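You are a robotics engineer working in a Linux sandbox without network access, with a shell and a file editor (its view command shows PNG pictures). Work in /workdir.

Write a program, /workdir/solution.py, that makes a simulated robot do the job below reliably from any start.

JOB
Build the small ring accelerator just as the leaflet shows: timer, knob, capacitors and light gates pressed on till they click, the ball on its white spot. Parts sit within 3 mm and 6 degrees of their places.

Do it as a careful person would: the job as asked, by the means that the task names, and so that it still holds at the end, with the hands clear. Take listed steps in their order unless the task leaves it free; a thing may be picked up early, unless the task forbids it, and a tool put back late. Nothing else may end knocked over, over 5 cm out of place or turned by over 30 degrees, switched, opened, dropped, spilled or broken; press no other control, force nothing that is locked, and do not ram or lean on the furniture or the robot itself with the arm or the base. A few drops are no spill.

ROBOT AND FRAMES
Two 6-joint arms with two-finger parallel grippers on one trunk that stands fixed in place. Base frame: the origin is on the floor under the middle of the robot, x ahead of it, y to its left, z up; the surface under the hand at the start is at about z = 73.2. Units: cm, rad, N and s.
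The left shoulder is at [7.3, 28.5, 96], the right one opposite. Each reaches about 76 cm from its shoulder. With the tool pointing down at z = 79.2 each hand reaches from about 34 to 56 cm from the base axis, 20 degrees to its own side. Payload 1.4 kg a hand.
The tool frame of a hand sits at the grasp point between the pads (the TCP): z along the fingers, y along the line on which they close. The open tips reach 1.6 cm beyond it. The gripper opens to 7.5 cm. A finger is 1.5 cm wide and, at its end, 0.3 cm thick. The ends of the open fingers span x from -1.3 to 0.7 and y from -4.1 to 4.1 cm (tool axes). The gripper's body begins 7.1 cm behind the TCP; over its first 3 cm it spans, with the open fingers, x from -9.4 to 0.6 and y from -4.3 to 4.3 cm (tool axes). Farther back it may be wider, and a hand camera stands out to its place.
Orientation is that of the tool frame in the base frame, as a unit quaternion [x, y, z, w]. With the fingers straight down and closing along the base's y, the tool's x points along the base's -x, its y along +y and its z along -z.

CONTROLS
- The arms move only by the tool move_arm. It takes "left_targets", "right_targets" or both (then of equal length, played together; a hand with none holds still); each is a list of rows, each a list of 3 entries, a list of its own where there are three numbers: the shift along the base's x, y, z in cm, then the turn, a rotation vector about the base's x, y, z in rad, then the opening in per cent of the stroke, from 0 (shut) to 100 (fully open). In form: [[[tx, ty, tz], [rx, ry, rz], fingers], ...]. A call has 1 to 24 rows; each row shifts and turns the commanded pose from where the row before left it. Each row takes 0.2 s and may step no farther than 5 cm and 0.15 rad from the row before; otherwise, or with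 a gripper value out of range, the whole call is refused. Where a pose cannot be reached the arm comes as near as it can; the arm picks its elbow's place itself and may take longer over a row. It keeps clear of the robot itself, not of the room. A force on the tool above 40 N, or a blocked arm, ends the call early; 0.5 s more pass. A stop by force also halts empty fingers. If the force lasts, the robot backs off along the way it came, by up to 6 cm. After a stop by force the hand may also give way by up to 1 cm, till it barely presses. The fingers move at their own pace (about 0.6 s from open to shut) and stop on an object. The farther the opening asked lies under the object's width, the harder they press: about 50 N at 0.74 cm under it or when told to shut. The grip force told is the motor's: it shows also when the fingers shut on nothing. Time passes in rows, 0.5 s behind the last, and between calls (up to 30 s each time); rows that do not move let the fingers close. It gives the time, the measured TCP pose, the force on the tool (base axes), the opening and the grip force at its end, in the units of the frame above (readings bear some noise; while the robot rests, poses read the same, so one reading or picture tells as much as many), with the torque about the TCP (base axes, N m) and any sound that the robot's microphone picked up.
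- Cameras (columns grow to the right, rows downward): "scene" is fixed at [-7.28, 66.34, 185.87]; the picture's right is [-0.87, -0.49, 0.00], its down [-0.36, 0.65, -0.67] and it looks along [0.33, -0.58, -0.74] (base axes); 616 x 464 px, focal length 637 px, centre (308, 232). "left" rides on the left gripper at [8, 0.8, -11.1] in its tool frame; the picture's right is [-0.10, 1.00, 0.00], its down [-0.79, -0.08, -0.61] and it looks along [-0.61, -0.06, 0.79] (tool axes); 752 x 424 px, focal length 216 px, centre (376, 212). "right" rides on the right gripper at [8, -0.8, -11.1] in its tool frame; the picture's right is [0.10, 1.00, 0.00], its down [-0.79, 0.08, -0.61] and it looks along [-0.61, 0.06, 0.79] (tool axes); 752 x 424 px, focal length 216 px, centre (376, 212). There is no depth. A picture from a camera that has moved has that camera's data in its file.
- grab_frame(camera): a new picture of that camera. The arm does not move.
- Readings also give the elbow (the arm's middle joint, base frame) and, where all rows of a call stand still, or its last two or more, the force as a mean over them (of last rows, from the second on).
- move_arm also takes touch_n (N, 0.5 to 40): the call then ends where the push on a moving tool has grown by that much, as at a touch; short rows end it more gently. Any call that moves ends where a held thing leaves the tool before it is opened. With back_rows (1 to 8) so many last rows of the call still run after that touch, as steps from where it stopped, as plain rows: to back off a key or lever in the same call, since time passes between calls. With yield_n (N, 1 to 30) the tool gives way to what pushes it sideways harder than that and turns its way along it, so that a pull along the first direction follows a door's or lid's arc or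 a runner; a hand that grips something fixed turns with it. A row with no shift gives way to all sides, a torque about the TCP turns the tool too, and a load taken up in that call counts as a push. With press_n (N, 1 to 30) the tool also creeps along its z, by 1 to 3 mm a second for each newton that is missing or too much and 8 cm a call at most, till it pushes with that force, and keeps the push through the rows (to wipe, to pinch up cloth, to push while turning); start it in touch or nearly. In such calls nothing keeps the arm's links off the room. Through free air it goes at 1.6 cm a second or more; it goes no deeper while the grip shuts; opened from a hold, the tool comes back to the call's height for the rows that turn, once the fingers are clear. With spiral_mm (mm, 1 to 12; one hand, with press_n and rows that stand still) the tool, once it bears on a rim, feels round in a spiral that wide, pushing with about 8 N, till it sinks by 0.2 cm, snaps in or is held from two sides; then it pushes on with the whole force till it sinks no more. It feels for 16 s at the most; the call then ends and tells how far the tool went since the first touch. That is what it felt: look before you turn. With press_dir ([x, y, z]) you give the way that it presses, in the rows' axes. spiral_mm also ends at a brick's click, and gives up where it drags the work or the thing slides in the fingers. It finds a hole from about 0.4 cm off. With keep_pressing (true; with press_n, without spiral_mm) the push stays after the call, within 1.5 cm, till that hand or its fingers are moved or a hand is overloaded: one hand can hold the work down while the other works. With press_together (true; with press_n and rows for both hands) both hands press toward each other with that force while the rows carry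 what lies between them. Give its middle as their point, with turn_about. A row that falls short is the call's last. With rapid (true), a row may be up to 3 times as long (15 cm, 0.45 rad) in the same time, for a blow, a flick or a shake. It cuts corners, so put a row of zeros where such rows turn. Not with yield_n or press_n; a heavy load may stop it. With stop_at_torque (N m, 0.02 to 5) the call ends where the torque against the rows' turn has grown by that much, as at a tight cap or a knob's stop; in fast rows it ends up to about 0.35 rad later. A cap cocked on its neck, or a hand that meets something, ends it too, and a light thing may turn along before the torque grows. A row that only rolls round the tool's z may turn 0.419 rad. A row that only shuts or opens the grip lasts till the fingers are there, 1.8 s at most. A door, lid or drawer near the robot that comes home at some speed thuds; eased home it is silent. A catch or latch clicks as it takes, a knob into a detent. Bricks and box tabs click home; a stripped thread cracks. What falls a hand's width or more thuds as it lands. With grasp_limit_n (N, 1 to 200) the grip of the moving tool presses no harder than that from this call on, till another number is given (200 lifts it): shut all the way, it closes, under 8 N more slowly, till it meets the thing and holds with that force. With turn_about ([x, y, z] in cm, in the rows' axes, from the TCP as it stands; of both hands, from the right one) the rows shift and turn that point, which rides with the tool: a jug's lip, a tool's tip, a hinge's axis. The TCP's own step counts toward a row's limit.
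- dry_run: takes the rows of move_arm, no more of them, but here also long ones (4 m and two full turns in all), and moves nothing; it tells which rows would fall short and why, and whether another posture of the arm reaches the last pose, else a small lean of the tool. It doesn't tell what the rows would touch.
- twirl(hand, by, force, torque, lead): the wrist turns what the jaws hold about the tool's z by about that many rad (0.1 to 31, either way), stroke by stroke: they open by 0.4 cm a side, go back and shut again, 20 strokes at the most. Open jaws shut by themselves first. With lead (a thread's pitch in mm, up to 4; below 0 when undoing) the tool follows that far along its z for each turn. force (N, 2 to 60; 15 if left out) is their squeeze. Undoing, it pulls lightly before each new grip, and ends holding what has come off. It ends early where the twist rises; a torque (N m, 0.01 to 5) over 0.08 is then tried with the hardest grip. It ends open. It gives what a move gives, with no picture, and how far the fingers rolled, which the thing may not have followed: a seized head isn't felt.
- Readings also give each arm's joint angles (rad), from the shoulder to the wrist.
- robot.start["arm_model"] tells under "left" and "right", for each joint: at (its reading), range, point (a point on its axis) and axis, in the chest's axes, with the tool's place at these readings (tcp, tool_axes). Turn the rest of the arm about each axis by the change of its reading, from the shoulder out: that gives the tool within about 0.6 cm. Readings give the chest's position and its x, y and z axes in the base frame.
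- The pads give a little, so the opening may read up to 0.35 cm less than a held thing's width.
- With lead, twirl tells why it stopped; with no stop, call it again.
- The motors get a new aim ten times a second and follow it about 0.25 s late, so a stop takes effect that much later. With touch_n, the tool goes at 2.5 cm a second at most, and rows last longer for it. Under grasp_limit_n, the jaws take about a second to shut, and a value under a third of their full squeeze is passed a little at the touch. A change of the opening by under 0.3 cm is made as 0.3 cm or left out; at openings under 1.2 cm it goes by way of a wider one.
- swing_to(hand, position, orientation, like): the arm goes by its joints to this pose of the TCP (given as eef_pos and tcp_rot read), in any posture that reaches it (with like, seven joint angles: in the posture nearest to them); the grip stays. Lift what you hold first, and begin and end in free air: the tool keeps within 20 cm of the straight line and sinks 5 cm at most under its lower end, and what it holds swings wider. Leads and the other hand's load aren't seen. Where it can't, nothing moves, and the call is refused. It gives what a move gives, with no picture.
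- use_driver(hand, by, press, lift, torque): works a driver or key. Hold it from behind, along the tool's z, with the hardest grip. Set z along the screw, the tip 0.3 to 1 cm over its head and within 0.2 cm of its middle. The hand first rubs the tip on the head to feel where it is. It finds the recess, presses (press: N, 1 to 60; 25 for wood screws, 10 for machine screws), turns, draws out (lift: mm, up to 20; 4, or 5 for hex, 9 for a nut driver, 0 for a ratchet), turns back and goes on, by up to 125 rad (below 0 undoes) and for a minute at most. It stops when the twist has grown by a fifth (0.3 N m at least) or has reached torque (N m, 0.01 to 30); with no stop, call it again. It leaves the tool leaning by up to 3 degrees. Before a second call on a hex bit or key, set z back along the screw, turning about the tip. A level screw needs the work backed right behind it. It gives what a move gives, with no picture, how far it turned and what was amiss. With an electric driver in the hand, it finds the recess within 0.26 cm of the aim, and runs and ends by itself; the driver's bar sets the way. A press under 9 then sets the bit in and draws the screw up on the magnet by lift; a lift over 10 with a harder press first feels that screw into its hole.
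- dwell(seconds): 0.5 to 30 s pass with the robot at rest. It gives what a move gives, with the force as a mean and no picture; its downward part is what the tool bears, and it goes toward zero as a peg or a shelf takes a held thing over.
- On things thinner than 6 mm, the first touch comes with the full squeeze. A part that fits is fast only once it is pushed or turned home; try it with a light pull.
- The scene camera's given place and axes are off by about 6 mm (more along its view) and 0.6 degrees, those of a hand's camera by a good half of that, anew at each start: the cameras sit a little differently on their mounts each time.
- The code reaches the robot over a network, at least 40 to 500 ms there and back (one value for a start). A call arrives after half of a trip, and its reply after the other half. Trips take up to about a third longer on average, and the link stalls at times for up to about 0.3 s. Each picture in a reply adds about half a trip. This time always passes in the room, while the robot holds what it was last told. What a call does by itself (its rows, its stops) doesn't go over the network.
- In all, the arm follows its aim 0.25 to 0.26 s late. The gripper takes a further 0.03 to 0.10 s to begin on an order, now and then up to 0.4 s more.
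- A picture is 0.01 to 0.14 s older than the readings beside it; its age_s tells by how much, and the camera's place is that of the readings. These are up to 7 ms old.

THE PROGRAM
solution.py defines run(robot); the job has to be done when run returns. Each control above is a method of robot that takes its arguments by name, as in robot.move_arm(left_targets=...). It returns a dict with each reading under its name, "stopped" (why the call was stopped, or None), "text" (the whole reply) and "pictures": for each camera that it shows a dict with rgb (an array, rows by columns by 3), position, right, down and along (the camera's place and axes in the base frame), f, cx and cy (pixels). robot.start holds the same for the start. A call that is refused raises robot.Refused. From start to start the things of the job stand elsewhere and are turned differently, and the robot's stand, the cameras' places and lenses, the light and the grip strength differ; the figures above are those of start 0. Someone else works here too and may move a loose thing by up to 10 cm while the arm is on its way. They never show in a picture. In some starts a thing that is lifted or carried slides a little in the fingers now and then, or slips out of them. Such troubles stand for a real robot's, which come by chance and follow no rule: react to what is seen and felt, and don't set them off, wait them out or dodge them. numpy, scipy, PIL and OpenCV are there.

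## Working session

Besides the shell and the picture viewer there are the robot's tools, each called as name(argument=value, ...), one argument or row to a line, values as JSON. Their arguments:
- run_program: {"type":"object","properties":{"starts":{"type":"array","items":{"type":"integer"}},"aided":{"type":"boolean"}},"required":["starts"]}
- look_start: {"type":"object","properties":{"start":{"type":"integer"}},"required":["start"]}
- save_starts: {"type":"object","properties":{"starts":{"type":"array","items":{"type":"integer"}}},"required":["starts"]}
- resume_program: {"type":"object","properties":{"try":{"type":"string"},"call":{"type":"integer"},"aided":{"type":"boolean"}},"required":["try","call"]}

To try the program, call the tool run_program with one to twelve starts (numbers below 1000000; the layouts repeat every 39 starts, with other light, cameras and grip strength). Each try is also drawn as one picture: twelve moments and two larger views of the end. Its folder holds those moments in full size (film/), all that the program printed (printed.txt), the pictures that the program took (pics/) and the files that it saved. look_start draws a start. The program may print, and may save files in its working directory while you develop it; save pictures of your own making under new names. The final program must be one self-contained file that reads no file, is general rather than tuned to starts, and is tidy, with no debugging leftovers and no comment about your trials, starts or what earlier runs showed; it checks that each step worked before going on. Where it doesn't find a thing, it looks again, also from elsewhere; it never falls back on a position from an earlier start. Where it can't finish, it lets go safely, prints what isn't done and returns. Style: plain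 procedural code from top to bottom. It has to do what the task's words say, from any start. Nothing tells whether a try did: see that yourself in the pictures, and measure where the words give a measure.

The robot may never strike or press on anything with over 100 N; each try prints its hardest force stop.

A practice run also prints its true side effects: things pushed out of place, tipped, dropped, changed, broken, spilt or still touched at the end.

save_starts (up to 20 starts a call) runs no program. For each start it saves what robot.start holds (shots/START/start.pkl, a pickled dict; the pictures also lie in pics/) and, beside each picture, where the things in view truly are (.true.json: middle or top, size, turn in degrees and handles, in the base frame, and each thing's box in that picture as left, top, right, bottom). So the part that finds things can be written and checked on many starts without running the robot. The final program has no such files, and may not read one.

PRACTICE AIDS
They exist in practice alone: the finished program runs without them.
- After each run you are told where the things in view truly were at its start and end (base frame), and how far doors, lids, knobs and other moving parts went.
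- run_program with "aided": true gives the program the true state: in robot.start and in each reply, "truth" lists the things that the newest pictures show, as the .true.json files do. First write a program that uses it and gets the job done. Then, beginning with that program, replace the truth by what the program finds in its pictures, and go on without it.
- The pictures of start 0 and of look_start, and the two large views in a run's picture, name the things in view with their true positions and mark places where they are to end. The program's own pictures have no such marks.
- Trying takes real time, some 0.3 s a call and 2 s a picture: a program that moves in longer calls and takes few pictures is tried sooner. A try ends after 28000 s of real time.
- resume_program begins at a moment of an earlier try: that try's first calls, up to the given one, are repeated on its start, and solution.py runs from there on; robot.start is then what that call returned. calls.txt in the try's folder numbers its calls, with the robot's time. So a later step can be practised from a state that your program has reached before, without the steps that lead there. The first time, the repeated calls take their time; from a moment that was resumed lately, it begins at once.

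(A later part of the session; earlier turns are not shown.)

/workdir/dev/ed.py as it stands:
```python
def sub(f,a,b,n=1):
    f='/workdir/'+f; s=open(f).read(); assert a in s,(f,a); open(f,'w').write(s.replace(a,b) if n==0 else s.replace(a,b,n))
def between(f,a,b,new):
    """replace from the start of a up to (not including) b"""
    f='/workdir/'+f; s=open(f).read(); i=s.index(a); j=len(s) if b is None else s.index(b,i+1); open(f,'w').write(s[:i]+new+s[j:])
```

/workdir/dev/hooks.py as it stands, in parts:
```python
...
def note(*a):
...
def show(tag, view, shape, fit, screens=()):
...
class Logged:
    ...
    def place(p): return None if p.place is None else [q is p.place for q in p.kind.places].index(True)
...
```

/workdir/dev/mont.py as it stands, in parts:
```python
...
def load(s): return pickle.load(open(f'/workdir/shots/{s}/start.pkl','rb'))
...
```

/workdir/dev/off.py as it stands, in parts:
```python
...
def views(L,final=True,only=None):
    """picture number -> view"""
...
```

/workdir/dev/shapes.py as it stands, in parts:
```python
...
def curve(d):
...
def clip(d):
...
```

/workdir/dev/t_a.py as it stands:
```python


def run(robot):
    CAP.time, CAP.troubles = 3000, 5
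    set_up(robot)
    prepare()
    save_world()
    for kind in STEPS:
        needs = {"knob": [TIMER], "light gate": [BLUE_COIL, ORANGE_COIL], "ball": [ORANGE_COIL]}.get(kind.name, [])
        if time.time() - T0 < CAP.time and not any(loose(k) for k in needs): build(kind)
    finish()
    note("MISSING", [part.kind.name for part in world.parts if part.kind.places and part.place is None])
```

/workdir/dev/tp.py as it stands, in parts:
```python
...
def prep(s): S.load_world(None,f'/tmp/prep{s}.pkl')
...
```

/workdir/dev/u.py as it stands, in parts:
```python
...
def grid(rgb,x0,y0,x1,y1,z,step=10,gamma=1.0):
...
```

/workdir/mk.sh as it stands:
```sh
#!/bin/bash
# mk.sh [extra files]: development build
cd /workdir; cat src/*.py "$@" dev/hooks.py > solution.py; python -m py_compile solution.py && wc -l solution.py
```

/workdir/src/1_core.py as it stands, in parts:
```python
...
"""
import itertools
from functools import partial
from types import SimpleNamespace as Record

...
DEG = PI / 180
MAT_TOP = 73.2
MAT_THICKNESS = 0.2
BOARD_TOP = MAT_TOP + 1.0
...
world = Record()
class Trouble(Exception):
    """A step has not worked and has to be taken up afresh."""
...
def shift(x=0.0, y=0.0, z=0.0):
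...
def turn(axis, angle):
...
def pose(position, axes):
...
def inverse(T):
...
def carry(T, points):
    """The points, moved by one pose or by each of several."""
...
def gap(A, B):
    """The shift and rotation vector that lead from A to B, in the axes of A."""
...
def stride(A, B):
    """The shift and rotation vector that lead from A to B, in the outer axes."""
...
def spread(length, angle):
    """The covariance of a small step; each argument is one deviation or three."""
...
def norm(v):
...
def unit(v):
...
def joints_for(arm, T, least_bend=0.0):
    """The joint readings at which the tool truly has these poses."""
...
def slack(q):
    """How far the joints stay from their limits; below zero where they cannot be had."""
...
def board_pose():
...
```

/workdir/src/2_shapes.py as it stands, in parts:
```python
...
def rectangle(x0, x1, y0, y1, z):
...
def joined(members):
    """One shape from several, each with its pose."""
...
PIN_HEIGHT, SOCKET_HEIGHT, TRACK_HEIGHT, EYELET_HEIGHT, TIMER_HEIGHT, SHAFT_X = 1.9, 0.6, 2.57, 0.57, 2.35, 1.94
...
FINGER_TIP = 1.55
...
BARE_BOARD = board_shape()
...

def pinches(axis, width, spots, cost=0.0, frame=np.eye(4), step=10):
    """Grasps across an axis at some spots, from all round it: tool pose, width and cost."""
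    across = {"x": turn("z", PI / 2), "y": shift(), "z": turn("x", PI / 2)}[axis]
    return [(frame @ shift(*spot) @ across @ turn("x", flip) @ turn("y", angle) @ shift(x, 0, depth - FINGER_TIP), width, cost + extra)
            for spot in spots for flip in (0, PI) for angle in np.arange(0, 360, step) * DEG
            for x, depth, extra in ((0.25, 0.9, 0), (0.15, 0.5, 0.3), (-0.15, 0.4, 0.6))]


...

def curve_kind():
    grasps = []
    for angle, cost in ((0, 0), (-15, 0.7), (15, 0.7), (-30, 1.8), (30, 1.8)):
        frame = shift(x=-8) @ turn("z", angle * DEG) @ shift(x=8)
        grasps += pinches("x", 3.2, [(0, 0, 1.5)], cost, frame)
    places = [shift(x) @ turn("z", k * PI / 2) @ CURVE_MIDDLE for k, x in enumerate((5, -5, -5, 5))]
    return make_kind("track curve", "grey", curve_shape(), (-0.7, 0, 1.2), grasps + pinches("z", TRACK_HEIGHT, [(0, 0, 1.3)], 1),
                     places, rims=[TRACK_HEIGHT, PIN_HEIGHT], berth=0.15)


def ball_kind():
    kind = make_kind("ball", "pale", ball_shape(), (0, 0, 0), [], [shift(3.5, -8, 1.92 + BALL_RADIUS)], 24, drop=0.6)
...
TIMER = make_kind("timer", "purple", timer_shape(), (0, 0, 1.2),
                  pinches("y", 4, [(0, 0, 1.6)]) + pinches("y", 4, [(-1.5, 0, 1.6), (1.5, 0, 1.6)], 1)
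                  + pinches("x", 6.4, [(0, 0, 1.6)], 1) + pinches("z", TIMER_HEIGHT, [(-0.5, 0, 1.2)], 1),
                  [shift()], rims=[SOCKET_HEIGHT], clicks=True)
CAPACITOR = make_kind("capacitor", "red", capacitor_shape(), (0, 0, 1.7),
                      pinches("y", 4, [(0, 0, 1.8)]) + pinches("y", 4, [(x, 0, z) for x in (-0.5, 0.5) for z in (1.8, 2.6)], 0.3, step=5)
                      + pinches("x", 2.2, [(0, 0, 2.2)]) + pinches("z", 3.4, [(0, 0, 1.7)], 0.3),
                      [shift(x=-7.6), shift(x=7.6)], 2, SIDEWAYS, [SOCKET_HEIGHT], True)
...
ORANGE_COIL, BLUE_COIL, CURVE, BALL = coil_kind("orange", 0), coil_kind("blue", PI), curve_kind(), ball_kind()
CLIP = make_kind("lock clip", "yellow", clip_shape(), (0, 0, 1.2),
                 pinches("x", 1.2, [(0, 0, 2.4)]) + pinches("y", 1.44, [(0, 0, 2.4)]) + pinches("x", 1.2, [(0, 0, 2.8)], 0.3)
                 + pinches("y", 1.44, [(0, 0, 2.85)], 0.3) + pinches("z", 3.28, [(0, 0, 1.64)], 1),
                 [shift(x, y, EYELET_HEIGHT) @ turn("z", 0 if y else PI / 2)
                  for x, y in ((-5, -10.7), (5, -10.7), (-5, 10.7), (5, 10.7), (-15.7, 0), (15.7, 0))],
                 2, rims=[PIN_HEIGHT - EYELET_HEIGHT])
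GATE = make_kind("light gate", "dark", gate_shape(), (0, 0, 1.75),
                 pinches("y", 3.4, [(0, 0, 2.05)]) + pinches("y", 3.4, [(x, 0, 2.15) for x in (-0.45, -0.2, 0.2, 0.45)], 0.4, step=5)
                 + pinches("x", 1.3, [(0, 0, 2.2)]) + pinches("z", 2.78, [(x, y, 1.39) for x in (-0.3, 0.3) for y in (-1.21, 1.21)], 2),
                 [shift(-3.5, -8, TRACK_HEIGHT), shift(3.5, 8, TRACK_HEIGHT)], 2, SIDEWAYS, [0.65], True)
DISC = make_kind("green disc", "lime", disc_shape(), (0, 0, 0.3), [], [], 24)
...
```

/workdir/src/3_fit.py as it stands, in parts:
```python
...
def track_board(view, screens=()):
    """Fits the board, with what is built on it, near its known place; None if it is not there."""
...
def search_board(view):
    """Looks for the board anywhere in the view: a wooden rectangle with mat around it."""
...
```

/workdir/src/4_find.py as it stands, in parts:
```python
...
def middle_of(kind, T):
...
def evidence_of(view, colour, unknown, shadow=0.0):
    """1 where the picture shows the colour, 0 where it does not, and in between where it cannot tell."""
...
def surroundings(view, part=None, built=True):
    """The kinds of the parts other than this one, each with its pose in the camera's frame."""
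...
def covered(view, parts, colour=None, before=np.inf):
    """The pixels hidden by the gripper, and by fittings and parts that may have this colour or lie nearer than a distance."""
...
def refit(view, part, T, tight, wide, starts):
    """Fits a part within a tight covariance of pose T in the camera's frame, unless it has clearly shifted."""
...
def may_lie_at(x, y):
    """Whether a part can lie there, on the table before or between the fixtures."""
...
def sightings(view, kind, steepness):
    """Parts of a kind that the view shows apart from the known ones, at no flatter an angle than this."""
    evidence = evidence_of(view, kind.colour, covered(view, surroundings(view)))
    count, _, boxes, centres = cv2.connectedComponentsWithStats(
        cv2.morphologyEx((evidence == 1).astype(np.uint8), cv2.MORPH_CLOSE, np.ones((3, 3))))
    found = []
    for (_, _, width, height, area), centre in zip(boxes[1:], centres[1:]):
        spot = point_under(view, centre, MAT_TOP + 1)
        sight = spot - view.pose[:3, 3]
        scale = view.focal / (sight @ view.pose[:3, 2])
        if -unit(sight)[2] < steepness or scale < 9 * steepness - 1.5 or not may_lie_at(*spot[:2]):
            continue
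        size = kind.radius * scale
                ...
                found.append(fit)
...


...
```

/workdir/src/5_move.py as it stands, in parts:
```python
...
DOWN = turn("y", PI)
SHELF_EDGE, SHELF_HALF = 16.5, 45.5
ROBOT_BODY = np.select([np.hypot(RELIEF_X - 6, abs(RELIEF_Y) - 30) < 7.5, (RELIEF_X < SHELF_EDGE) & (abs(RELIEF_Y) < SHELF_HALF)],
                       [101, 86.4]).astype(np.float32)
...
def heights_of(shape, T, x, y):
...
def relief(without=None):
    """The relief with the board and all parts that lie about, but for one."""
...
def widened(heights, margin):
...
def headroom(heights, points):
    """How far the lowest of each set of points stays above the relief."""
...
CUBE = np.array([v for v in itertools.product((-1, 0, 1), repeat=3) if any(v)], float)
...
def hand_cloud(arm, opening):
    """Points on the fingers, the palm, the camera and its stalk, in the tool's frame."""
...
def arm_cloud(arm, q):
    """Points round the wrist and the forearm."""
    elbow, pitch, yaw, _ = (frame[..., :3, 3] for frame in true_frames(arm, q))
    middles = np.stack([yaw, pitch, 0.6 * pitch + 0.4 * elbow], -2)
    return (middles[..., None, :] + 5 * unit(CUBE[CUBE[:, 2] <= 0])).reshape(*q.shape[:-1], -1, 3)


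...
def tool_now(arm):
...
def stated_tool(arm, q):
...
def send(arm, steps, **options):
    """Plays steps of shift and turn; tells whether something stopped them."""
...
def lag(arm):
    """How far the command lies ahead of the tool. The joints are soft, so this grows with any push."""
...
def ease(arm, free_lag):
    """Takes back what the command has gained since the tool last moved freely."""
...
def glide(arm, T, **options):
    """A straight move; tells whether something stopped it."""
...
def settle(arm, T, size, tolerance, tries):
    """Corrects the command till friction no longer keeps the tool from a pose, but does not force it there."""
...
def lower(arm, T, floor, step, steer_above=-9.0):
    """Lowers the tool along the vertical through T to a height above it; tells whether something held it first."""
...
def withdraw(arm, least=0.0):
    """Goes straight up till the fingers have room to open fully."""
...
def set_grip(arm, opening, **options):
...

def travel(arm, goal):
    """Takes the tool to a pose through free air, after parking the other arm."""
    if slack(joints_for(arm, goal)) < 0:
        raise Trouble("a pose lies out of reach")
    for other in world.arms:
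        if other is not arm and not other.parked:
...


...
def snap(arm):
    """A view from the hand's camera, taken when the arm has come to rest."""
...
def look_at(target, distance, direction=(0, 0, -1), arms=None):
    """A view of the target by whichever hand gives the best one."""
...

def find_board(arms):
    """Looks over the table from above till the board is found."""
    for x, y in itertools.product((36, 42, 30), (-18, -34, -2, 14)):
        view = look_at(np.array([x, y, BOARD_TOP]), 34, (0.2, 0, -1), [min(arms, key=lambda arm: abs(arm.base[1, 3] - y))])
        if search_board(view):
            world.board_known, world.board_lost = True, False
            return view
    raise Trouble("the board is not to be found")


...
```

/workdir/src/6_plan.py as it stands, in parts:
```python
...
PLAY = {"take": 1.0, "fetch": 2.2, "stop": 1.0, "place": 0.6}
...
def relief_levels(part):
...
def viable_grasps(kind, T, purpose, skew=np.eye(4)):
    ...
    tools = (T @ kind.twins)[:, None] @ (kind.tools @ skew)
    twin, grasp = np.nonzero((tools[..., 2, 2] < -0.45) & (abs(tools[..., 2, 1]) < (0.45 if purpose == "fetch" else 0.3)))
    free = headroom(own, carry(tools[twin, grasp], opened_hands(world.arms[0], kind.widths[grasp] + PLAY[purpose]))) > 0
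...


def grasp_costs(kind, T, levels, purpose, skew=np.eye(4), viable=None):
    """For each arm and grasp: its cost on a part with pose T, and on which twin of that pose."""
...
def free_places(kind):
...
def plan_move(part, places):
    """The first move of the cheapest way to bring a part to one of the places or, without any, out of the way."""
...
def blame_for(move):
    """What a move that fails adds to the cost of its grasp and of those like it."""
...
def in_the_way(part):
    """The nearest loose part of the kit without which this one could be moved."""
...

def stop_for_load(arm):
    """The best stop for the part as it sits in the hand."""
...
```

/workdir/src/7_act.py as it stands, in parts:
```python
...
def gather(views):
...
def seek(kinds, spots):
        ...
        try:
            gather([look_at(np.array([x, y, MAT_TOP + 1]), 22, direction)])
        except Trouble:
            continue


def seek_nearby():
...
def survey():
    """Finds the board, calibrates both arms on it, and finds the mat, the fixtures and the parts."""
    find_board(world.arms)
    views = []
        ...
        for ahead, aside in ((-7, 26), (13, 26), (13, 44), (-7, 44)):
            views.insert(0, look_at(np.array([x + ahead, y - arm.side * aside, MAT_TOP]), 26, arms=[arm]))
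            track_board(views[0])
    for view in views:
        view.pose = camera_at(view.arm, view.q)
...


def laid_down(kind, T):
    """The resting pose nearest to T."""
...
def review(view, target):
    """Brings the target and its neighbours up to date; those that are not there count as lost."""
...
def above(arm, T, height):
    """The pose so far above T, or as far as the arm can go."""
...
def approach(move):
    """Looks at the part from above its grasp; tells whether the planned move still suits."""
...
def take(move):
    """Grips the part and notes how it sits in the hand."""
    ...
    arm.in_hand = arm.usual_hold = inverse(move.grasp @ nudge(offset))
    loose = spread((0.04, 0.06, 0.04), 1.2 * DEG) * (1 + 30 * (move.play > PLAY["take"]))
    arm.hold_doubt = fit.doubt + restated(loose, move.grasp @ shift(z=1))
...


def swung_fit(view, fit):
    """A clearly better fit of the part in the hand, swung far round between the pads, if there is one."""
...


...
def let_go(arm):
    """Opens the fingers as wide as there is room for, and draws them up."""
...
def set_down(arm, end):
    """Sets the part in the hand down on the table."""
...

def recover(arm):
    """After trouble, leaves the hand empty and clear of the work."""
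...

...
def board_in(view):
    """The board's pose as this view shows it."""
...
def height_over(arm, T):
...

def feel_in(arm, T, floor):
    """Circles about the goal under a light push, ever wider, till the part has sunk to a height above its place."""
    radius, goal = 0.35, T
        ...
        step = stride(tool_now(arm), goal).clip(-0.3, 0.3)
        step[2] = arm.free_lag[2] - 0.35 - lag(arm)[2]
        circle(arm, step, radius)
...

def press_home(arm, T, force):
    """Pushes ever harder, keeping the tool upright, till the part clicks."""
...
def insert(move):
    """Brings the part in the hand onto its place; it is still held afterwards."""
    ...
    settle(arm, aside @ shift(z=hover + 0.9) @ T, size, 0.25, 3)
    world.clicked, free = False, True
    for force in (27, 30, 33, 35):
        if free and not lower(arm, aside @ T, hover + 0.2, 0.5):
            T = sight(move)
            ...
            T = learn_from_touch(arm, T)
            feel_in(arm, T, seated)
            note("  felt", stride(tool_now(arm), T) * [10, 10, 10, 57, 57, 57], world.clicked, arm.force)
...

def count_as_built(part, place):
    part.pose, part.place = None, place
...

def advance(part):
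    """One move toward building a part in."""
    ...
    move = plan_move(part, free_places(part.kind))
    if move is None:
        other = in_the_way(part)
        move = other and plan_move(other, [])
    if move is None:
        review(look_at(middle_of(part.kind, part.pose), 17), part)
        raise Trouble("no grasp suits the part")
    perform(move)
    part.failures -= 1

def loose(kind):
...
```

```bash
cd /workdir/dev; cat > e1.py <<'EOF'
from ed import *
sub('src/6_plan.py','''(0.45 if purpose == "fetch" else 0.3)''','0.3')
# --- curves
between('src/2_shapes.py','def curve_kind():','    places = [shift(x) @ turn','''def curve_kind():
    """The pads have to bear evenly on the inner wall, or they would turn the curve."""
    pad = np.linspace([(0.6, 0, FINGER_TIP), (-0.73, 0, FINGER_TIP)], [(0.6, 0, -2.5), (-3.5, 0, -2.5)], 40).reshape(-1, 3)
    grasps = []
    for tool, width, cost in pinches("x", 3.2, [(0, 0, 1.5)]):
        _, along, height = carry(tool, pad).T
        along = along[height < TRACK_HEIGHT - 0.1]
        tool = shift(y=-(along.min() + along.max()) / 2) @ tool
        grasps += [(shift(x=-8) @ turn("z", angle * DEG) @ shift(x=8) @ tool, width, cost + extra)
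                   for angle, extra in ((0, 0), (-15, 0.7), (15, 0.7), (-30, 1.8), (30, 1.8))]
''')
sub('src/2_shapes.py','''def pinches(axis, width, spots, cost=0.0, frame=np.eye(4), step=10):''','''def pinches(axis, width, spots, cost=0.0, step=10):''')
sub('src/2_shapes.py','''[(frame @ shift(*spot) @ across''','''[(shift(*spot) @ across''')
sub('src/7_act.py','spread((0.04, 0.06, 0.04), 1.2 * DEG)','spread((0.04, 0.06, 0.04), np.array([1.2, 1.2, 2.2]) * DEG)')
sub('src/2_shapes.py','''+ pinches("x", 1.3, [(0, 0, 2.2)])''','''+ pinches("y", 3.4, [(0, 0, 1.3), (0, 0, 2.5)], 3)
                 + pinches("x", 1.3, [(0, 0, 2.2)])''')
# --- insertion
sub('src/7_act.py','''def feel_in(arm, T, floor):
    """Circles about the goal under a light push, ever wider, till the part has sunk to a height above its place."""''','''def feel_in(arm, T, floor, push):
    """Circles about the goal, ever wider, with the command so far below the tool, till the part has sunk to a height."""''')
sub('src/7_act.py','arm.free_lag[2] - 0.35 - lag(arm)[2]','arm.free_lag[2] - push - lag(arm)[2]')
between('src/7_act.py','    world.clicked, free = False, True','        if free and not lower','''    free = True
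    for attempt, force in enumerate((26, 29, 32, 35)):
''')
between('src/7_act.py','            feel_in(arm, T, seated)','            press_home(arm, T, force)','''            # A capacitor needs a push from its socket's rim on, so a light touch does not find the socket.
            if kind is not CAPACITOR:
                feel_in(arm, T, seated, 0.35)
            elif attempt:
                feel_in(arm, T, 0.45, 1.3)
            note("  felt", stride(tool_now(arm), T) * [10, 10, 10, 57, 57, 57], world.clicked, arm.force)
        if kind.clicks and height_over(arm, T) < (hover + 0.1 if kind is CAPACITOR else max(seated, kind.engage - 0.45)):
''')
between('src/7_act.py','def count_as_built','def advance','''def assign(part, place):
    """Counts a part as built in on a place or, without one, as loose."""
    part.pose, part.place = None, place
    world.built = joined([(BARE_BOARD, shift())] + [(other.kind.shape, other.place) for other in world.parts if other.place is not None])


def check_seat(view, part):
    """A part that the view does not show on its place is loose again, where it lies."""
    T = inverse(view.pose) @ board_in(view) @ part.place
    if part.kind is BALL:
        wide, starts = spread((0.6, 0.1, 0.03), DEG), [T @ shift(x) for x in (0, -0.4, 0.4)]
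    else:
        wide, starts = spread(0.5, 8 * DEG), [T, T @ shift(z=0.6)]
    fit = refit(view, part, T, spread(0.05, 0.7 * DEG), wide, starts)
    show("seat", view, part.kind.shape, fit)
    if fit.match < 0.4 or norm(gap(T, fit.pose) * [1, 1, 1, 3, 3, 1]) > (0.25 if part.kind is BALL else 0.35):
        assign(part, None)
        part.pose, part.doubt = view.pose @ fit.pose, fit.doubt
        raise Trouble("the part does not sit on its place")


def build_in(move):
    """Puts the part in the hand on its place. A click vouches for it; all others are looked at."""
    world.clicked = False
    try:
        insert(move)
    except Trouble:
        if not (move.part.kind.clicks and world.clicked):
            raise
    let_go(move.arm)
    assign(move.part, move.place)
    if not (move.part.kind.clicks and world.clicked):
        check_seat(snap(move.arm), move.part)


def perform(move):
    part = move.part
    note("MOVE", part.kind.name, move.arm.name, middle_of(part.kind, part.pose), move.width, move.play, "to", move.end[:3, 3], move.place is not None, move.cost, (part.pose @ move.grasp)[:3, 2])
    part.blame = part.blame + blame_for(move)
    if not approach(move):
        return
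    take(move)
    leave_shelf(move.arm)
    if move.place is None:
        set_down(move.arm, move.end @ move.twin)
    else:
        build_in(move)
    part.blame = 0


''')
sub('src/7_act.py','''def swung_fit(''','''def leave_shelf(arm):
    """Brings a part that has lain under the robot's shelf out from there."""
    x, y, _ = carry(tool_now(arm) @ arm.in_hand, arm.load.kind.shape.points).T
    depth = SHELF_EDGE + 2 - x[abs(y) < SHELF_HALF + 2].min(initial=np.inf)
    if depth > 0:
        T = shift(z=3.8) @ tool_now(arm)
        glide(arm, T)
        glide(arm, shift(x=depth) @ T)


def swung_fit(''')
between('src/7_act.py','''    if move is None:
        other = in_the_way''','    part.failures -= 1','''    if move is None:
        other = in_the_way(part)
        move = other and plan_move(other, [])
    if move is None or move.play > PLAY["take"] and part.failures % 4 == 3:
        drag(part)
    else:
        perform(move)
''')
sub('src/7_act.py','''def recover(arm):''','''def drag(part):
    """Draws a part that no grasp suits a little way along the table, under the tips of the shut fingers."""
    kind, middle = part.kind, middle_of(part.kind, part.pose)
    plan = plan_drag(part)
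    if plan is None:
        review(look_at(middle, 17), part)
        raise Trouble("no grasp suits the part")
    arm, T, way = plan
    note("MOVE drag", kind.name, arm.name, middle, way, T[:3, 2], T[:3, 0])
    withdraw(arm)
    set_grip(arm, 0)
    travel(arm, above(arm, T, 3))
    review(snap(arm), part)
    if part.pose is None or norm(middle_of(kind, part.pose) - middle) > 1.5:
        return
    T = shift(*middle_of(kind, part.pose) - middle) @ T
    settle(arm, shift(z=height_over(arm, T)) @ T, 1, 0.2, 3)
    if lower(arm, T, -1.0, 0.3, 0.2):
        send(arm, [np.r_[way, 0, 0, 0] / 12] * 12 + [np.zeros(6)])
        note("  dragged", stride(T, tool_now(arm)) * [10, 10, 10, 57, 57, 57], arm.force)
        part.pose = shift(*(tool_now(arm) - T)[:2, 3]) @ part.pose
        ease(arm, arm.free_lag)
    withdraw(arm, 3)
    review(look_at(middle_of(kind, part.pose), 17), part)


def recover(arm):''')
sub('src/6_plan.py','''def stop_for_load(arm):''','''def ways_to_drag(part):
    """The free shifts along the table, those first that leave the part easiest to grip."""
    kind, levels, T = part.kind, relief_levels(part), laid_down(part.kind, part.pose)
    ground = widened(np.where(ROBOT_BODY > 0, MAT_TOP - MAT_THICKNESS, relief(part)).astype(np.float32), 0.2)
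    offers = []
    for heading, length in itertools.product(np.arange(0, 360, 20) * DEG, (3, 6)):
        way = length * np.array([np.cos(heading), np.sin(heading), 0])
        end = shift(*way) @ T
        room = headroom(ground, carry(shift(*np.outer(way, np.linspace(0.2, 1, 6))) @ T, kind.shape.points[::2])).min()
        if room > -0.3 and may_lie_at(*middle_of(kind, end)[:2]):
            cost = min((grasp_costs(kind, end, levels, "take")[0] + kind.costs).min(), 20)
            offers.append((cost + 0.4 * norm((end - board_pose())[:2, 3]) + 12 * (room < -0.1), way))
    return [way for _, way in sorted(offers, key=lambda offer: offer[0])]


def plan_drag(part):
    """The arm, the tool pose with the shut fingertips on top of the part, and the shift to drag it by."""
    kind, middle, heights = part.kind, middle_of(part.kind, part.pose), widened(relief(part), 0.4)
    x, y = np.meshgrid(*[c + np.arange(-12, 13) * 0.25 for c in middle[:2]])
    tops = cv2.erode(heights_of(kind.shape, part.pose, x, y), np.ones((3, 3)))
    spots = np.dstack([x, y, tops])[tops > tops.max() - 0.15][::2]
    yaw, lean, roll = (grid.ravel() * DEG for grid in np.meshgrid(np.arange(0, 360, 15), (15, 30, 40, 48, 55), np.arange(0, 360, 30)))
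    turns = turn("z", yaw) @ turn("y", lean) @ DOWN @ turn("z", roll)
    tips = carry(turns, rectangle(-0.73, 0.6, -0.3, 0.3, FINGER_TIP))
    weights = np.exp(-10 * tips[..., 2:])
    tools = (shift(*np.moveaxis(spots[:, None] - (weights * tips).sum(1) / weights.sum(1), -1, 0)) @ turns).reshape(-1, 4, 4)
    plain_costs = (norm(spots - middle)[:, None] + 2 * lean ** 2).ravel()
    for way in ways_to_drag(part)[:6]:
        offers = []
        for arm in world.arms:
            q = joints_for(arm, np.array([tools, shift(*way) @ tools, shift(z=1.5) @ tools]))
            costs = np.where(slack(q).min(0) > 0.04, plain_costs + 8 * (0.3 - slack(q).min(0)).clip(0), np.inf)
            k = np.argsort(costs)[:min(np.isfinite(costs).sum(), 3000)]
            hand = hand_cloud(arm, 0)
            rooms = [headroom(heights, carry(shift(*share * way) @ tools[k], hand)) for share in (0, 0.5, 1)]
            rooms += [headroom(ROBOT_BODY, carry(stated_tool(arm, q[0, k]), hand)), headroom(heights, arm_cloud(arm, q[0, k]))]
            offers += [(costs[i], arm, tools[i]) for i in k[np.min(rooms, 0) > 0.4][:1]]
        if offers:
            return *min(offers, key=lambda offer: offer[0])[1:], way
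    return None


def stop_for_load(arm):''')
# --- dropped parts on built ones
sub('src/4_find.py','''    evidence = evidence_of(view, kind.colour, covered(view, surroundings(view)))
    count,''','''    # A part that has been dropped may lie on others, and is looked for where its colour stands out from theirs.
    plain = [BLUE_COIL, ORANGE_COIL] + [CURVE, TIMER, CAPACITOR] * (kind is CLIP) if kind.name in world.upset and kind in (CLIP, GATE, BALL) else []
    evidence = evidence_of(view, kind.colour, covered(view, [known for known in surroundings(view) if known[0] not in plain]))
    _,''')
# --- failed looks
sub('src/1_core.py','import itertools\n','import itertools\nfrom contextlib import suppress\n')
sub('src/7_act.py','''        try:
            gather([look_at(np.array([x, y, MAT_TOP + 1]), 22, direction)])
        except Trouble:
            continue
''','''        with suppress(Trouble):
            gather([look_at(np.array([x, y, MAT_TOP + 1]), 22, direction)])
''')
sub('src/7_act.py','''            views.insert(0, look_at(np.array([x + ahead, y - arm.side * aside, MAT_TOP]), 26, arms=[arm]))
            track_board(views[0])
''','''            with suppress(Trouble):
                views.insert(0, look_at(np.array([x + ahead, y - arm.side * aside, MAT_TOP]), 26, arms=[arm]))
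                track_board(views[0])
''')
sub('src/5_move.py','''        travel(arm, goal)
        view = snap(arm)
        if (views and track_board(view)) or search_board(view):
            views.append(view)
    return views''','''        with suppress(Trouble):
            travel(arm, goal)
            view = snap(arm)
            if (views and track_board(view)) or search_board(view):
                views.append(view)
    if len(views) < 4:
        raise Trouble(f"the {arm.name} arm cannot be calibrated")
    return views''')
sub('src/5_move.py','''        view = look_at(np.array([x, y, BOARD_TOP]), 34, (0.2, 0, -1), [min(arms, key=lambda arm: abs(arm.base[1, 3] - y))])
        if search_board(view):
            world.board_known, world.board_lost = True, False
            return view
''','''        with suppress(Trouble):
            if search_board(look_at(np.array([x, y, BOARD_TOP]), 34, (0.2, 0, -1), [world.arms[y < 0]])):
                world.board_known, world.board_lost = True, False
                return
''')
sub('src/5_move.py','def find_board(arms):','def find_board():')
sub('src/7_act.py','find_board(world.arms)','find_board()',0)
EOF
python e1.py; cd ..; ./mk.sh dev/t_a.py; cd dev; cat > x9.py <<'EOF'
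from tp import *
for s,kind,near in ((1,CURVE,(19,12)),(15,GATE,(69,-65))):
    prep(s); p=min([p for p in world.parts if p.kind is kind and p.pose is not None],key=lambda p:norm(p.pose[:2,3]-near))
    world.parts=[o for o in world.parts if o.kind in (kind,DISC,BALL,CLIP)]
    t=time.time(); m=plan_move(p,free_places(kind)); print(s,m and (m.arm.name,m.cost,m.play),time.time()-t)
    print(ways_to_drag(p)[:4],time.time()-t)
    r=plan_drag(p); print(r and (r[0].name,r[1],r[2],joints_for(r[0],r[1])),time.time()-t)
import resource; print(resource.getrusage(resource.RUSAGE_SELF).ru_maxrss//1024)
EOF
python x9.py; python tp.py 1 5 19 8
```

```text
2518 solution.py
1 None 0.18360376358032227
[array([ 4.6 , -3.86,  0.  ]), array([ 5.64, -2.05,  0.  ]), array([ 2.82, -1.03,  0.  ]), array([6., 0., 0.])] 0.5558066368103027
('left', array([[-0.99,  0.01, -0.13, 17.61],
       [-0.01,  0.97,  0.22, 11.69],
       [ 0.13,  0.22, -0.97, 77.26],
       [ 0.  ,  0.  ,  0.  ,  1.  ]]), array([ 4.6 , -3.86,  0.  ]), array([0.86, 0.5 , 2.17, 0.72, 1.61, 0.86])) 1.394547700881958
15 None 0.38417506217956543
[array([1.04, 5.91, 0.  ]), array([-3. ,  5.2,  0. ]), array([-1.04,  5.91,  0.  ]), array([-4.6 ,  3.86,  0.  ])] 1.2401468753814697
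== 1
   citor (21,-59) r4.0[-40>50]4.4 r2.2[0>0]0.6 | (52,-68) r4.0[35>35]8.8 r4.0[-35>55]5.4 r2.2[0>0]0.6
   timer (50,-46) r4.0[0>0]0.9
   knob (51,-73) r1.9[40>40]5.1 r1.9[0>0]1.1
    coil (30,-52) r4.6[-10>-10]0.5
    coil (37,-65) r4.6[0>0]0.6
   curve (31,10) l3.2[-10>-10]0.7 | (19,12) FAIL | (39,10) r3.2[10>10]1.6 | (47,8) l3.2[10>10]1.9
    clip (67,4) l1.4[50>50]5.2 r1.2[-10>-10]1.1 | (22,24) l1.2[-10>-10]1.3 | (56,19) l1.4[1>0]3.1 | (40,28) l1.2[0>0]4.1 r1.2[-10>-10]1.1 | (34,33) l1.2[0>0]4.3 r1.2[-10>-10]1.3 | (48,33) l1.2[1>0]4.5 r1.2[-20>-20]1.5
    gate (39,-47) r3.4[0>0]9.2 r3.4[-35>55]6.5 r3.4[0>0]1.1 | (28,-62) r3.4[-35>55]5.5 r3.4[0>0]1.1
   ball (52,-31) r1.4[0>0]2.0
   t 24
== 5
   citor (49,-57) r4.0[15>15]8.1 r4.0[-35>55]5.4 r2.2[0>0]0.6 | (42,-68) r4.0[18>20]8.2 r4.0[55>-35]5.2
   timer (56,-46) r6.4[19>20]5.3 r4.0[0>0]0.9
   knob (63,-52) r1.9[40>40]5.1 r1.9[0>0]1.1
    coil (31,-45) r4.6[-10>-10]0.4
    coil (46,-49) r4.6[-10>-10]0.6
   curve (41,9) l3.2[-10>-10]1.2 | (29,14) r3.2[10>10]1.4 | (52,14) l3.2[10>10]3.7 r3.2[-10>-10]0.6 | (68,15) l3.2*[49>50]9.3 r3.2[0>0]0.8
    clip (50,4) l1.2[-20>-20]2.4 | (41,23) l1.2[20>20]2.6 | (35,28) l1.2[1>0]3.9 r1.2[-10>-10]0.9 | (53,25) l1.2[0>0]4.0 r1.2[-10>-10]1.0 | (60,22) l1.2[20>20]5.1 r1.4[0>0]2.0 | (48,31) l1.2[3>0]5.2 r1.4[-10>-10]2.2
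    gate 
   ball (60,-56) r1.4[30>0]3.1
   t 12
== 19
   citor (50,-55) r4.0[-10>-10]7.7 r4.0[-40>50]5.4 r2.2[0>0]0.6 | (23,-80) r4.0[1>0]8.0 r4.0[-40>50]5.4 r2.2[0>0]0.6
   timer (58,-60) r6.4[37>40]5.5 r4.0[0>0]0.9
   knob (57,-68) r1.9[40>40]5.3 r1.9[0>0]1.1
    coil (24,-56) r4.6[-10>-10]0.4
    coil (40,-56) r4.6[-10>-10]0.4
   curve (38,-4) r3.2[-10>-10]0.6 | (23,1) r3.2[0>0]1.3 | (56,5) l3.2[30>30]3.9 | (50,24) l3.2[-1>0]3.6 r3.2[-10>-10]0.6
    clip (52,-8) r1.2[10>10]1.8 | (32,6) r1.2[-10>-10]0.9 | (43,7) r1.2[-10>-10]1.0 | (32,12) r1.4[0>0]1.7 | (19,14) r1.4[-10>-10]2.3 | (28,20) r1.4[-11>-10]2.2
    gate (52,-44) r3.4[0>0]9.1 l3.4[-35>55]6.4 r3.4[0>0]1.1
   ball (31,-64) r1.4[0>0]1.9
   t 24
== 8
   citor (38,-45) r4.0[-34>55]4.7 l2.2[0>0]0.6 | (51,-7) r4.0[45>-45]5.8 r2.2[0>0]0.7
   timer (33,-35) r4.0[-11>-10]1.4
   knob (29,-44) r1.9[0>0]1.2
    coil (19,-37) r3.2[-36>-40]6.1 r4.6[-10>-10]0.5
    coil (53,-28) r4.6[-20>-20]1.1
   curve (21,29) l3.2*[0>0]4.6 | (31,30) l3.2[0>0]0.8 | (38,38) l3.2[-10>-10]3.7 r3.2[-10>-10]0.7 | (47,43) l3.2[-10>-10]4.4 r3.2[-10>-10]0.7
    clip (50,3) l1.2[-10>-10]1.3 | (46,21) l1.2[1>0]1.2 | (26,44) l1.2[-10>-10]1.8 | (31,45) l1.2[10>10]1.7 | (35,54) l1.2[1>0]4.1 r1.2[-10>-10]1.1
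    gate (50,-49) r3.4[3>5]9.0 r3.4[-35>55]6.3 r3.4[-10>-10]0.9 | (56,-38) r3.4[49>50]10.6 r3.4[-35>55]6.5 r3.4[0>0]1.2
   ball (25,-47) r1.4[0>0]2.0
   t 22Traceback (most recent call last):
  File "/workdir/dev/x9.py", line 7, in <module>
    r=plan_drag(p); print(r and (r[0].name,r[1],r[2],joints_for(r[0],r[1])),time.time()-t)
  File "/workdir/solution.py", line 1841, in plan_drag
    rooms += [headroom(ROBOT_BODY, carry(stated_tool(arm, q[0, k]), hand)), headroom(heights, arm_cloud(arm, q[0, k]))]
                                                                                              ~~~~~~~~~^^^^^^^^^^^^^^
  File "/workdir/solution.py", line 1356, in arm_cloud
    return (middles[..., None, :] + 5 * unit(CUBE[CUBE[:, 2] <= 0])).reshape(*q.shape[:-1], -1, 3)
           ~~~~~~~~~~~~~~~~~~~~~~~~~~~~~~~~~~~~~~~~~~~~~~~~~~~~~~~~~~~~~~~~~^^^^^^^^^^^^^^^^^^^^^^
ValueError: cannot reshape array of size 0 into shape (0,newaxis,3)
```

```bash
cd /workdir/dev; cat > e1.py <<'EOF'
from ed import *
sub('src/5_move.py','''    middles = np.stack([yaw, pitch, 0.6 * pitch + 0.4 * elbow], -2)
    return (middles[..., None, :] + 5 * unit(CUBE[CUBE[:, 2] <= 0])).reshape(*q.shape[:-1], -1, 3)''','''    bowl = 5 * unit(CUBE[CUBE[:, 2] <= 0])
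    return np.concatenate([middle[..., None, :] + bowl for middle in (yaw, pitch, 0.6 * pitch + 0.4 * elbow)], -2)''')
EOF
python e1.py; cd ..; ./mk.sh dev/t_a.py; cd dev; python x9.py
```

```text
2518 solution.py
1 None 0.20070481300354004
[array([ 4.6 , -3.86,  0.  ]), array([ 5.64, -2.05,  0.  ]), array([ 2.82, -1.03,  0.  ]), array([6., 0., 0.])] 0.6055872440338135
('left', array([[-0.99,  0.01, -0.13, 17.61],
       [-0.01,  0.97,  0.22, 11.69],
       [ 0.13,  0.22, -0.97, 77.26],
       [ 0.  ,  0.  ,  0.  ,  1.  ]]), array([ 4.6 , -3.86,  0.  ]), array([0.86, 0.5 , 2.17, 0.72, 1.61, 0.86])) 1.447244644165039
15 None 0.36756205558776855
[array([1.04, 5.91, 0.  ]), array([-3. ,  5.2,  0. ]), array([-1.04,  5.91,  0.  ]), array([-4.6 ,  3.86,  0.  ])] 1.226832389831543
('right', array([[ -0.26,  -0.55,   0.79,  67.67],
       [ -0.97,   0.15,  -0.21, -65.99],
       [  0.  ,  -0.82,  -0.57,  75.43],
       [  0.  ,   0.  ,   0.  ,   1.  ]]), array([1.04, 5.91, 0.  ]), array([-0.52,  1.41,  0.84, -0.04,  1.38, -1.7 ])) 2.1935958862304688
198
```

```bash
cd /workdir; sed -i 's/CAP.time, CAP.troubles = 3000, 5/CAP.time, CAP.troubles = 3600, 6/' dev/t_a.py; ./mk.sh dev/t_a.py; python -m pyflakes solution.py 2>/dev/null | head
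```

```text
2518 solution.py
```

run_program(
  starts=[40,54,5,12,10,17],
  aided=true,
)

```text
start 40: the program ran to its end; ended at 1425 s after 963 calls; force stops 0; side effects: none; picture: runs/016_start40/film.png
truly, at the start (base frame, cm): ring board middle [33.7, -19.2, 74.7], turned -94.0 degrees; track curve middle [19.5, 11.8, 74.5], turned 3.0 degrees; track curve middle [31.3, 10.2, 74.5], turned -8.0 degrees; track curve middle [39.6, 10.5, 74.5], turned 2.0 degrees; track curve middle [47.8, 8.7, 74.5], turned -6.0 degrees; orange coil stage middle [39.3, -64.3, 75.6], turned 102.0 degrees; blue coil stage middle [31.1, -52.5, 75.6], turned 15.0 degrees; lock clip middle [56.8, 19.2, 74.8], turned 106.0 degrees; lock clip middle [68.2, 4.2, 74.7], turned -174.0 degrees; lock clip middle [48.9, 33.0, 74.7], turned 112.0 degrees; lock clip middle [23.1, 24.6, 74.9], turned 6.0 degrees; lock clip middle [40.9, 27.9, 74.9], turned -123.0 degrees; lock clip middle [35.3, 32.9, 74.7], turned -148.0 degrees; running ball middle [53.8, -31.0, 73.9], turned -97.0 degrees; light gate middle [40.4, -45.5, 73.9], turned -72.0 degrees; light gate middle [31.2, -61.6, 73.9], turned -158.0 degrees
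truly, at the end (base frame, cm): ring board middle [33.7, -19.2, 74.7], turned -94.0 degrees; track curve middle [28.0, -28.8, 75.6], turned -139.0 degrees; track curve middle [29.5, -8.9, 75.6], turned 131.0 degrees; track curve middle [38.0, -29.6, 75.6], turned -49.0 degrees; track curve middle [39.4, -9.6, 75.6], turned 41.0 degrees; orange coil stage middle [25.0, -18.6, 76.7], turned -94.0 degrees; blue coil stage middle [42.4, -19.9, 76.7], turned 86.0 degrees; lock clip middle [34.9, -3.6, 76.6], turned -4.0 degrees; lock clip middle [44.7, -15.1, 76.6], turned 86.0 degrees; lock clip middle [44.0, -25.0, 76.6], turned 86.0 degrees; lock clip middle [23.4, -13.4, 76.6], turned 86.0 degrees; lock clip middle [32.6, -34.9, 76.6], turned 176.0 degrees; lock clip middle [22.6, -23.4, 76.6], turned 86.0 degrees; running ball middle [25.4, -22.2, 76.9], turned 77.0 degrees; light gate middle [25.9, -15.2, 78.3], turned 85.0 degrees; light gate middle [41.5, -23.3, 78.3], turned 86.0 degrees

start 54: the program ran to its end; ended at 1498 s after 1176 calls; force stops 0; side effects: none; picture: runs/016_start54/film.png
truly, at the start (base frame, cm): ring board middle [46.7, -19.3, 74.7], turned -90.0 degrees; track curve middle [46.0, 30.0, 74.5], turned 111.0 degrees; track curve middle [34.3, 7.3, 74.5], turned -136.0 degrees; track curve middle [55.2, 14.0, 74.5], turned -63.0 degrees; track curve middle [67.3, 21.0, 74.4], turned -179.0 degrees; orange coil stage middle [37.8, -59.0, 75.6], turned 117.0 degrees; blue coil stage middle [33.6, -45.6, 75.6], turned -57.0 degrees; lock clip middle [35.8, 18.2, 74.9], turned 139.0 degrees; lock clip middle [42.5, 19.3, 74.9], turned 171.0 degrees; lock clip middle [44.4, 3.3, 74.9], turned -71.0 degrees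; lock clip middle [29.1, 27.9, 74.9], turned -77.0 degrees; lock clip middle [58.5, 23.8, 74.9], turned -49.0 degrees; lock clip middle [55.7, 2.8, 74.9], turned 1.0 degrees; running ball middle [44.6, -45.1, 73.9], turned -84.0 degrees; light gate middle [48.4, -52.6, 73.9], turned 20.0 degrees; light gate middle [67.8, -66.2, 73.7], turned 73.0 degrees
truly, at the end (base frame, cm): ring board middle [46.5, -19.1, 74.7], turned -91.0 degrees; track curve middle [41.3, -29.0, 75.6], turned -136.0 degrees; track curve middle [51.7, -9.2, 75.6], turned 44.0 degrees; track curve middle [41.7, -9.0, 75.6], turned 134.0 degrees; track curve middle [51.3, -29.2, 75.6], turned -46.0 degrees; orange coil stage middle [37.8, -18.9, 76.7], turned -91.0 degrees; blue coil stage middle [55.2, -19.3, 76.7], turned 89.0 degrees; lock clip middle [46.1, -34.8, 76.6], turned 179.0 degrees; lock clip middle [35.9, -13.9, 76.6], turned -91.0 degrees; lock clip middle [35.7, -23.9, 76.6], turned -91.0 degrees; lock clip middle [57.3, -14.3, 76.6], turned 89.0 degrees; lock clip middle [57.1, -24.3, 76.6], turned -91.0 degrees; lock clip middle [46.8, -3.5, 76.6], turned -2.0 degrees; running ball middle [38.4, -22.5, 76.9], turned 147.0 degrees; light gate middle [38.6, -15.5, 78.3], turned 88.0 degrees; light gate middle [54.5, -22.7, 78.3], turned 88.0 degrees

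start 5: the program ran to its end; ended at 1808 s after 1406 calls; force stops 0; side effects: none; picture: runs/016_start5/film.png
truly, at the start (base frame, cm): ring board middle [46.2, -19.5, 74.7], turned -90.0 degrees; track curve middle [30.4, 14.4, 74.5], turned 169.0 degrees; track curve middle [40.7, 8.8, 74.5], turned 0.0 degrees; track curve middle [52.7, 15.0, 74.5], turned -92.0 degrees; track curve middle [68.0, 15.7, 74.4], turned -3.0 degrees; orange coil stage middle [46.3, -47.6, 75.6], turned -170.0 degrees; blue coil stage middle [32.5, -45.0, 75.6], turned 85.0 degrees; lock clip middle [35.1, 28.3, 74.9], turned -76.0 degrees; lock clip middle [53.1, 25.8, 74.9], turned 179.0 degrees; lock clip middle [60.0, 22.1, 74.9], turned -138.0 degrees; lock clip middle [41.6, 23.3, 74.9], turned -92.0 degrees; lock clip middle [48.0, 31.8, 74.8], turned -131.0 degrees; lock clip middle [50.6, 4.2, 74.9], turned -36.0 degrees; running ball middle [60.3, -55.2, 73.9], turned 40.0 degrees; light gate middle [65.3, -57.5, 73.9], turned -9.0 degrees; light gate middle [68.6, -64.3, 73.7], turned -32.0 degrees
truly, at the end (base frame, cm): ring board middle [46.2, -19.5, 74.7], turned -90.0 degrees; track curve middle [51.2, -29.6, 75.6], turned -45.0 degrees; track curve middle [41.2, -9.5, 75.6], turned 135.0 degrees; track curve middle [51.3, -9.5, 75.6], turned 45.0 degrees; track curve middle [41.2, -29.5, 75.6], turned -135.0 degrees; orange coil stage middle [37.6, -19.4, 76.7], turned -90.0 degrees; blue coil stage middle [54.9, -19.5, 76.7], turned 90.0 degrees; lock clip middle [46.3, -35.2, 76.6], turned 180.0 degrees; lock clip middle [35.5, -24.5, 76.6], turned -90.0 degrees; lock clip middle [46.3, -3.8, 76.6], turned -179.0 degrees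; lock clip middle [35.5, -14.5, 76.6], turned 90.0 degrees; lock clip middle [56.9, -24.5, 76.6], turned 90.0 degrees; lock clip middle [57.0, -14.5, 76.6], turned -90.0 degrees; light gate middle [38.2, -16.0, 78.3], turned 90.0 degrees; light gate middle [54.2, -22.9, 78.3], turned -90.0 degrees; film capacitor middle [46.2, -27.1, 76.0], turned -90.0 degrees

start 12: the program ran to its end; ended at 1460 s after 1042 calls; force stops 0; side effects: none; picture: runs/016_start12/film.png
truly, at the start (base frame, cm): ring board middle [36.5, -31.1, 74.7], turned 4.0 degrees; track curve middle [23.6, 4.9, 74.5], turned -1.0 degrees; track curve middle [31.8, -1.3, 74.5], turned 4.0 degrees; track curve middle [39.6, -4.5, 74.5], turned 2.0 degrees; track curve middle [47.7, 10.4, 74.5], turned -97.0 degrees; orange coil stage middle [37.3, -58.3, 75.6], turned 160.0 degrees; blue coil stage middle [24.3, -79.3, 75.6], turned -113.0 degrees; lock clip middle [18.1, 10.8, 74.9], turned 94.0 degrees; lock clip middle [58.4, -11.1, 74.7], turned -155.0 degrees; lock clip middle [23.6, 16.2, 74.8], turned 178.0 degrees; lock clip middle [32.9, -13.2, 74.9], turned -9.0 degrees; lock clip middle [34.4, 17.1, 74.8], turned -123.0 degrees; lock clip middle [35.8, 12.5, 74.9], turned -176.0 degrees; running ball middle [38.4, -82.7, 73.9], turned -92.0 degrees; light gate middle [19.4, -59.1, 73.9], turned -73.0 degrees; light gate middle [39.7, -71.3, 73.9], turned 77.0 degrees
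truly, at the end (base frame, cm): ring board middle [36.5, -31.1, 74.7], turned 4.0 degrees; track curve middle [26.2, -26.9, 75.6], turned 139.0 degrees; track curve middle [46.8, -35.3, 75.6], turned -41.0 degrees; track curve middle [26.8, -36.8, 75.6], turned -130.0 degrees; track curve middle [46.1, -25.4, 75.6], turned 50.0 degrees; orange coil stage middle [37.1, -39.8, 76.7], turned 4.0 degrees; blue coil stage middle [35.8, -22.5, 76.7], turned -175.0 degrees; lock clip middle [18.1, 10.6, 74.9], turned 92.0 degrees; lock clip middle [30.7, -20.8, 76.6], turned -176.0 degrees; lock clip middle [40.7, -20.1, 76.6], turned 3.0 degrees; lock clip middle [42.3, -41.4, 76.6], turned 4.0 degrees; lock clip middle [32.3, -42.2, 76.6], turned -176.0 degrees; lock clip middle [52.1, -30.0, 76.6], turned 95.0 degrees; running ball middle [40.7, -38.9, 76.9], turned 13.0 degrees; light gate middle [39.2, -22.9, 78.3], turned -175.0 degrees; light gate middle [33.7, -39.4, 78.3], turned 4.0 degrees

start 10: the program ran to its end; ended at 1402 s after 867 calls; force stops 0; side effects: none; picture: runs/016_start10/film.png
truly, at the start (base frame, cm): ring board middle [35.8, -23.7, 74.7], turned -92.0 degrees; track curve middle [23.3, 6.0, 74.5], turned 0.0 degrees; track curve middle [31.9, 5.2, 74.5], turned -3.0 degrees; track curve middle [41.9, 4.1, 74.5], turned 4.0 degrees; track curve middle [49.9, 24.9, 74.5], turned -148.0 degrees; orange coil stage middle [23.4, -69.0, 75.6], turned 3.0 degrees; blue coil stage middle [24.0, -50.8, 75.6], turned -55.0 degrees; lock clip middle [38.8, 26.7, 74.8], turned 119.0 degrees; lock clip middle [48.6, 10.0, 74.9], turned -47.0 degrees; lock clip middle [18.9, -12.0, 74.9], turned 119.0 degrees;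 lock clip middle [56.1, 2.5, 74.8], turned 157.0 degrees; lock clip middle [35.5, 16.7, 74.9], turned -109.0 degrees; lock clip middle [54.3, -4.6, 74.9], turned 170.0 degrees; running ball middle [17.0, -63.0, 73.9], turned -17.0 degrees; light gate middle [52.9, -39.9, 73.9], turned -139.0 degrees; light gate middle [48.4, -72.5, 73.9], turned 176.0 degrees
truly, at the end (base frame, cm): ring board middle [35.8, -23.7, 74.7], turned -92.0 degrees; track curve middle [30.5, -33.6, 75.6], turned -137.0 degrees; track curve middle [40.5, -33.8, 75.6], turned -47.0 degrees; track curve middle [31.0, -13.6, 75.6], turned 133.0 degrees; track curve middle [41.1, -13.8, 75.6], turned 43.0 degrees; orange coil stage middle [27.1, -23.4, 76.7], turned -91.0 degrees; blue coil stage middle [44.5, -24.0, 76.7], turned 89.0 degrees; lock clip middle [46.3, -29.0, 76.6], turned -92.0 degrees; lock clip middle [25.2, -18.4, 76.6], turned -93.0 degrees; lock clip middle [24.9, -28.4, 76.6], turned 89.0 degrees; lock clip middle [36.3, -8.0, 76.6], turned 178.0 degrees; lock clip middle [46.6, -19.0, 76.6], turned -91.0 degrees; lock clip middle [35.3, -39.4, 76.6], turned 178.0 degrees; light gate middle [27.8, -20.1, 78.3], turned 88.0 degrees; light gate middle [43.7, -27.4, 78.3], turned -91.0 degrees; film capacitor middle [35.6, -31.3, 76.0], turned -92.0 degrees

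start 17: the program ran to its end; ended at 1167 s after 843 calls; force stops 0; side effects: none; picture: runs/016_start17/film.png
truly, at the start (base frame, cm): ring board middle [37.7, -15.6, 74.7], turned -91.0 degrees; track curve middle [23.5, 14.0, 74.5], turned 7.0 degrees; track curve middle [32.6, 13.9, 74.5], turned 0.0 degrees; track curve middle [40.1, 15.7, 74.5], turned 5.0 degrees; track curve middle [57.4, 15.2, 74.4], turned -8.0 degrees; orange coil stage middle [20.5, -50.4, 75.6], turned 163.0 degrees; blue coil stage middle [35.2, -42.0, 75.6], turned -33.0 degrees; lock clip middle [17.5, 16.1, 74.9], turned 87.0 degrees; lock clip middle [23.6, 31.4, 74.9], turned 179.0 degrees; lock clip middle [51.5, 30.3, 74.9], turned 79.0 degrees; lock clip middle [58.5, 34.6, 74.7], turned -143.0 degrees; lock clip middle [31.6, 28.7, 74.9], turned -152.0 degrees; lock clip middle [38.3, 31.4, 74.9], turned -138.0 degrees; running ball middle [28.6, -63.4, 73.9], turned 68.0 degrees; light gate middle [35.0, -59.0, 73.9], turned 89.0 degrees; light gate middle [22.1, -62.2, 73.9], turned 37.0 degrees
truly, at the end (base frame, cm): ring board middle [37.7, -15.6, 74.7], turned -91.0 degrees; track curve middle [42.5, -25.7, 75.6], turned -47.0 degrees; track curve middle [33.0, -5.5, 75.6], turned 134.0 degrees; track curve middle [43.0, -5.7, 75.6], turned 44.0 degrees; track curve middle [32.5, -25.5, 75.6], turned -136.0 degrees; orange coil stage middle [29.1, -15.3, 76.7], turned -91.0 degrees; blue coil stage middle [46.4, -15.8, 76.7], turned 89.0 degrees; lock clip middle [17.5, 16.1, 74.9], turned 87.0 degrees; lock clip middle [23.6, 31.4, 74.9], turned 179.0 degrees; lock clip middle [51.5, 30.3, 74.9], turned 79.0 degrees; lock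 clip middle [58.5, 34.6, 74.7], turned -143.0 degrees; lock clip middle [31.6, 28.7, 74.9], turned -152.0 degrees; lock clip middle [38.3, 31.4, 74.9], turned -138.0 degrees; light gate middle [45.7, -19.2, 78.3], turned 90.0 degrees; film capacitor middle [37.6, -23.2, 76.0], turned -91.0 degrees; film capacitor middle [37.9, -8.0, 76.0], turned -91.0 degrees
```

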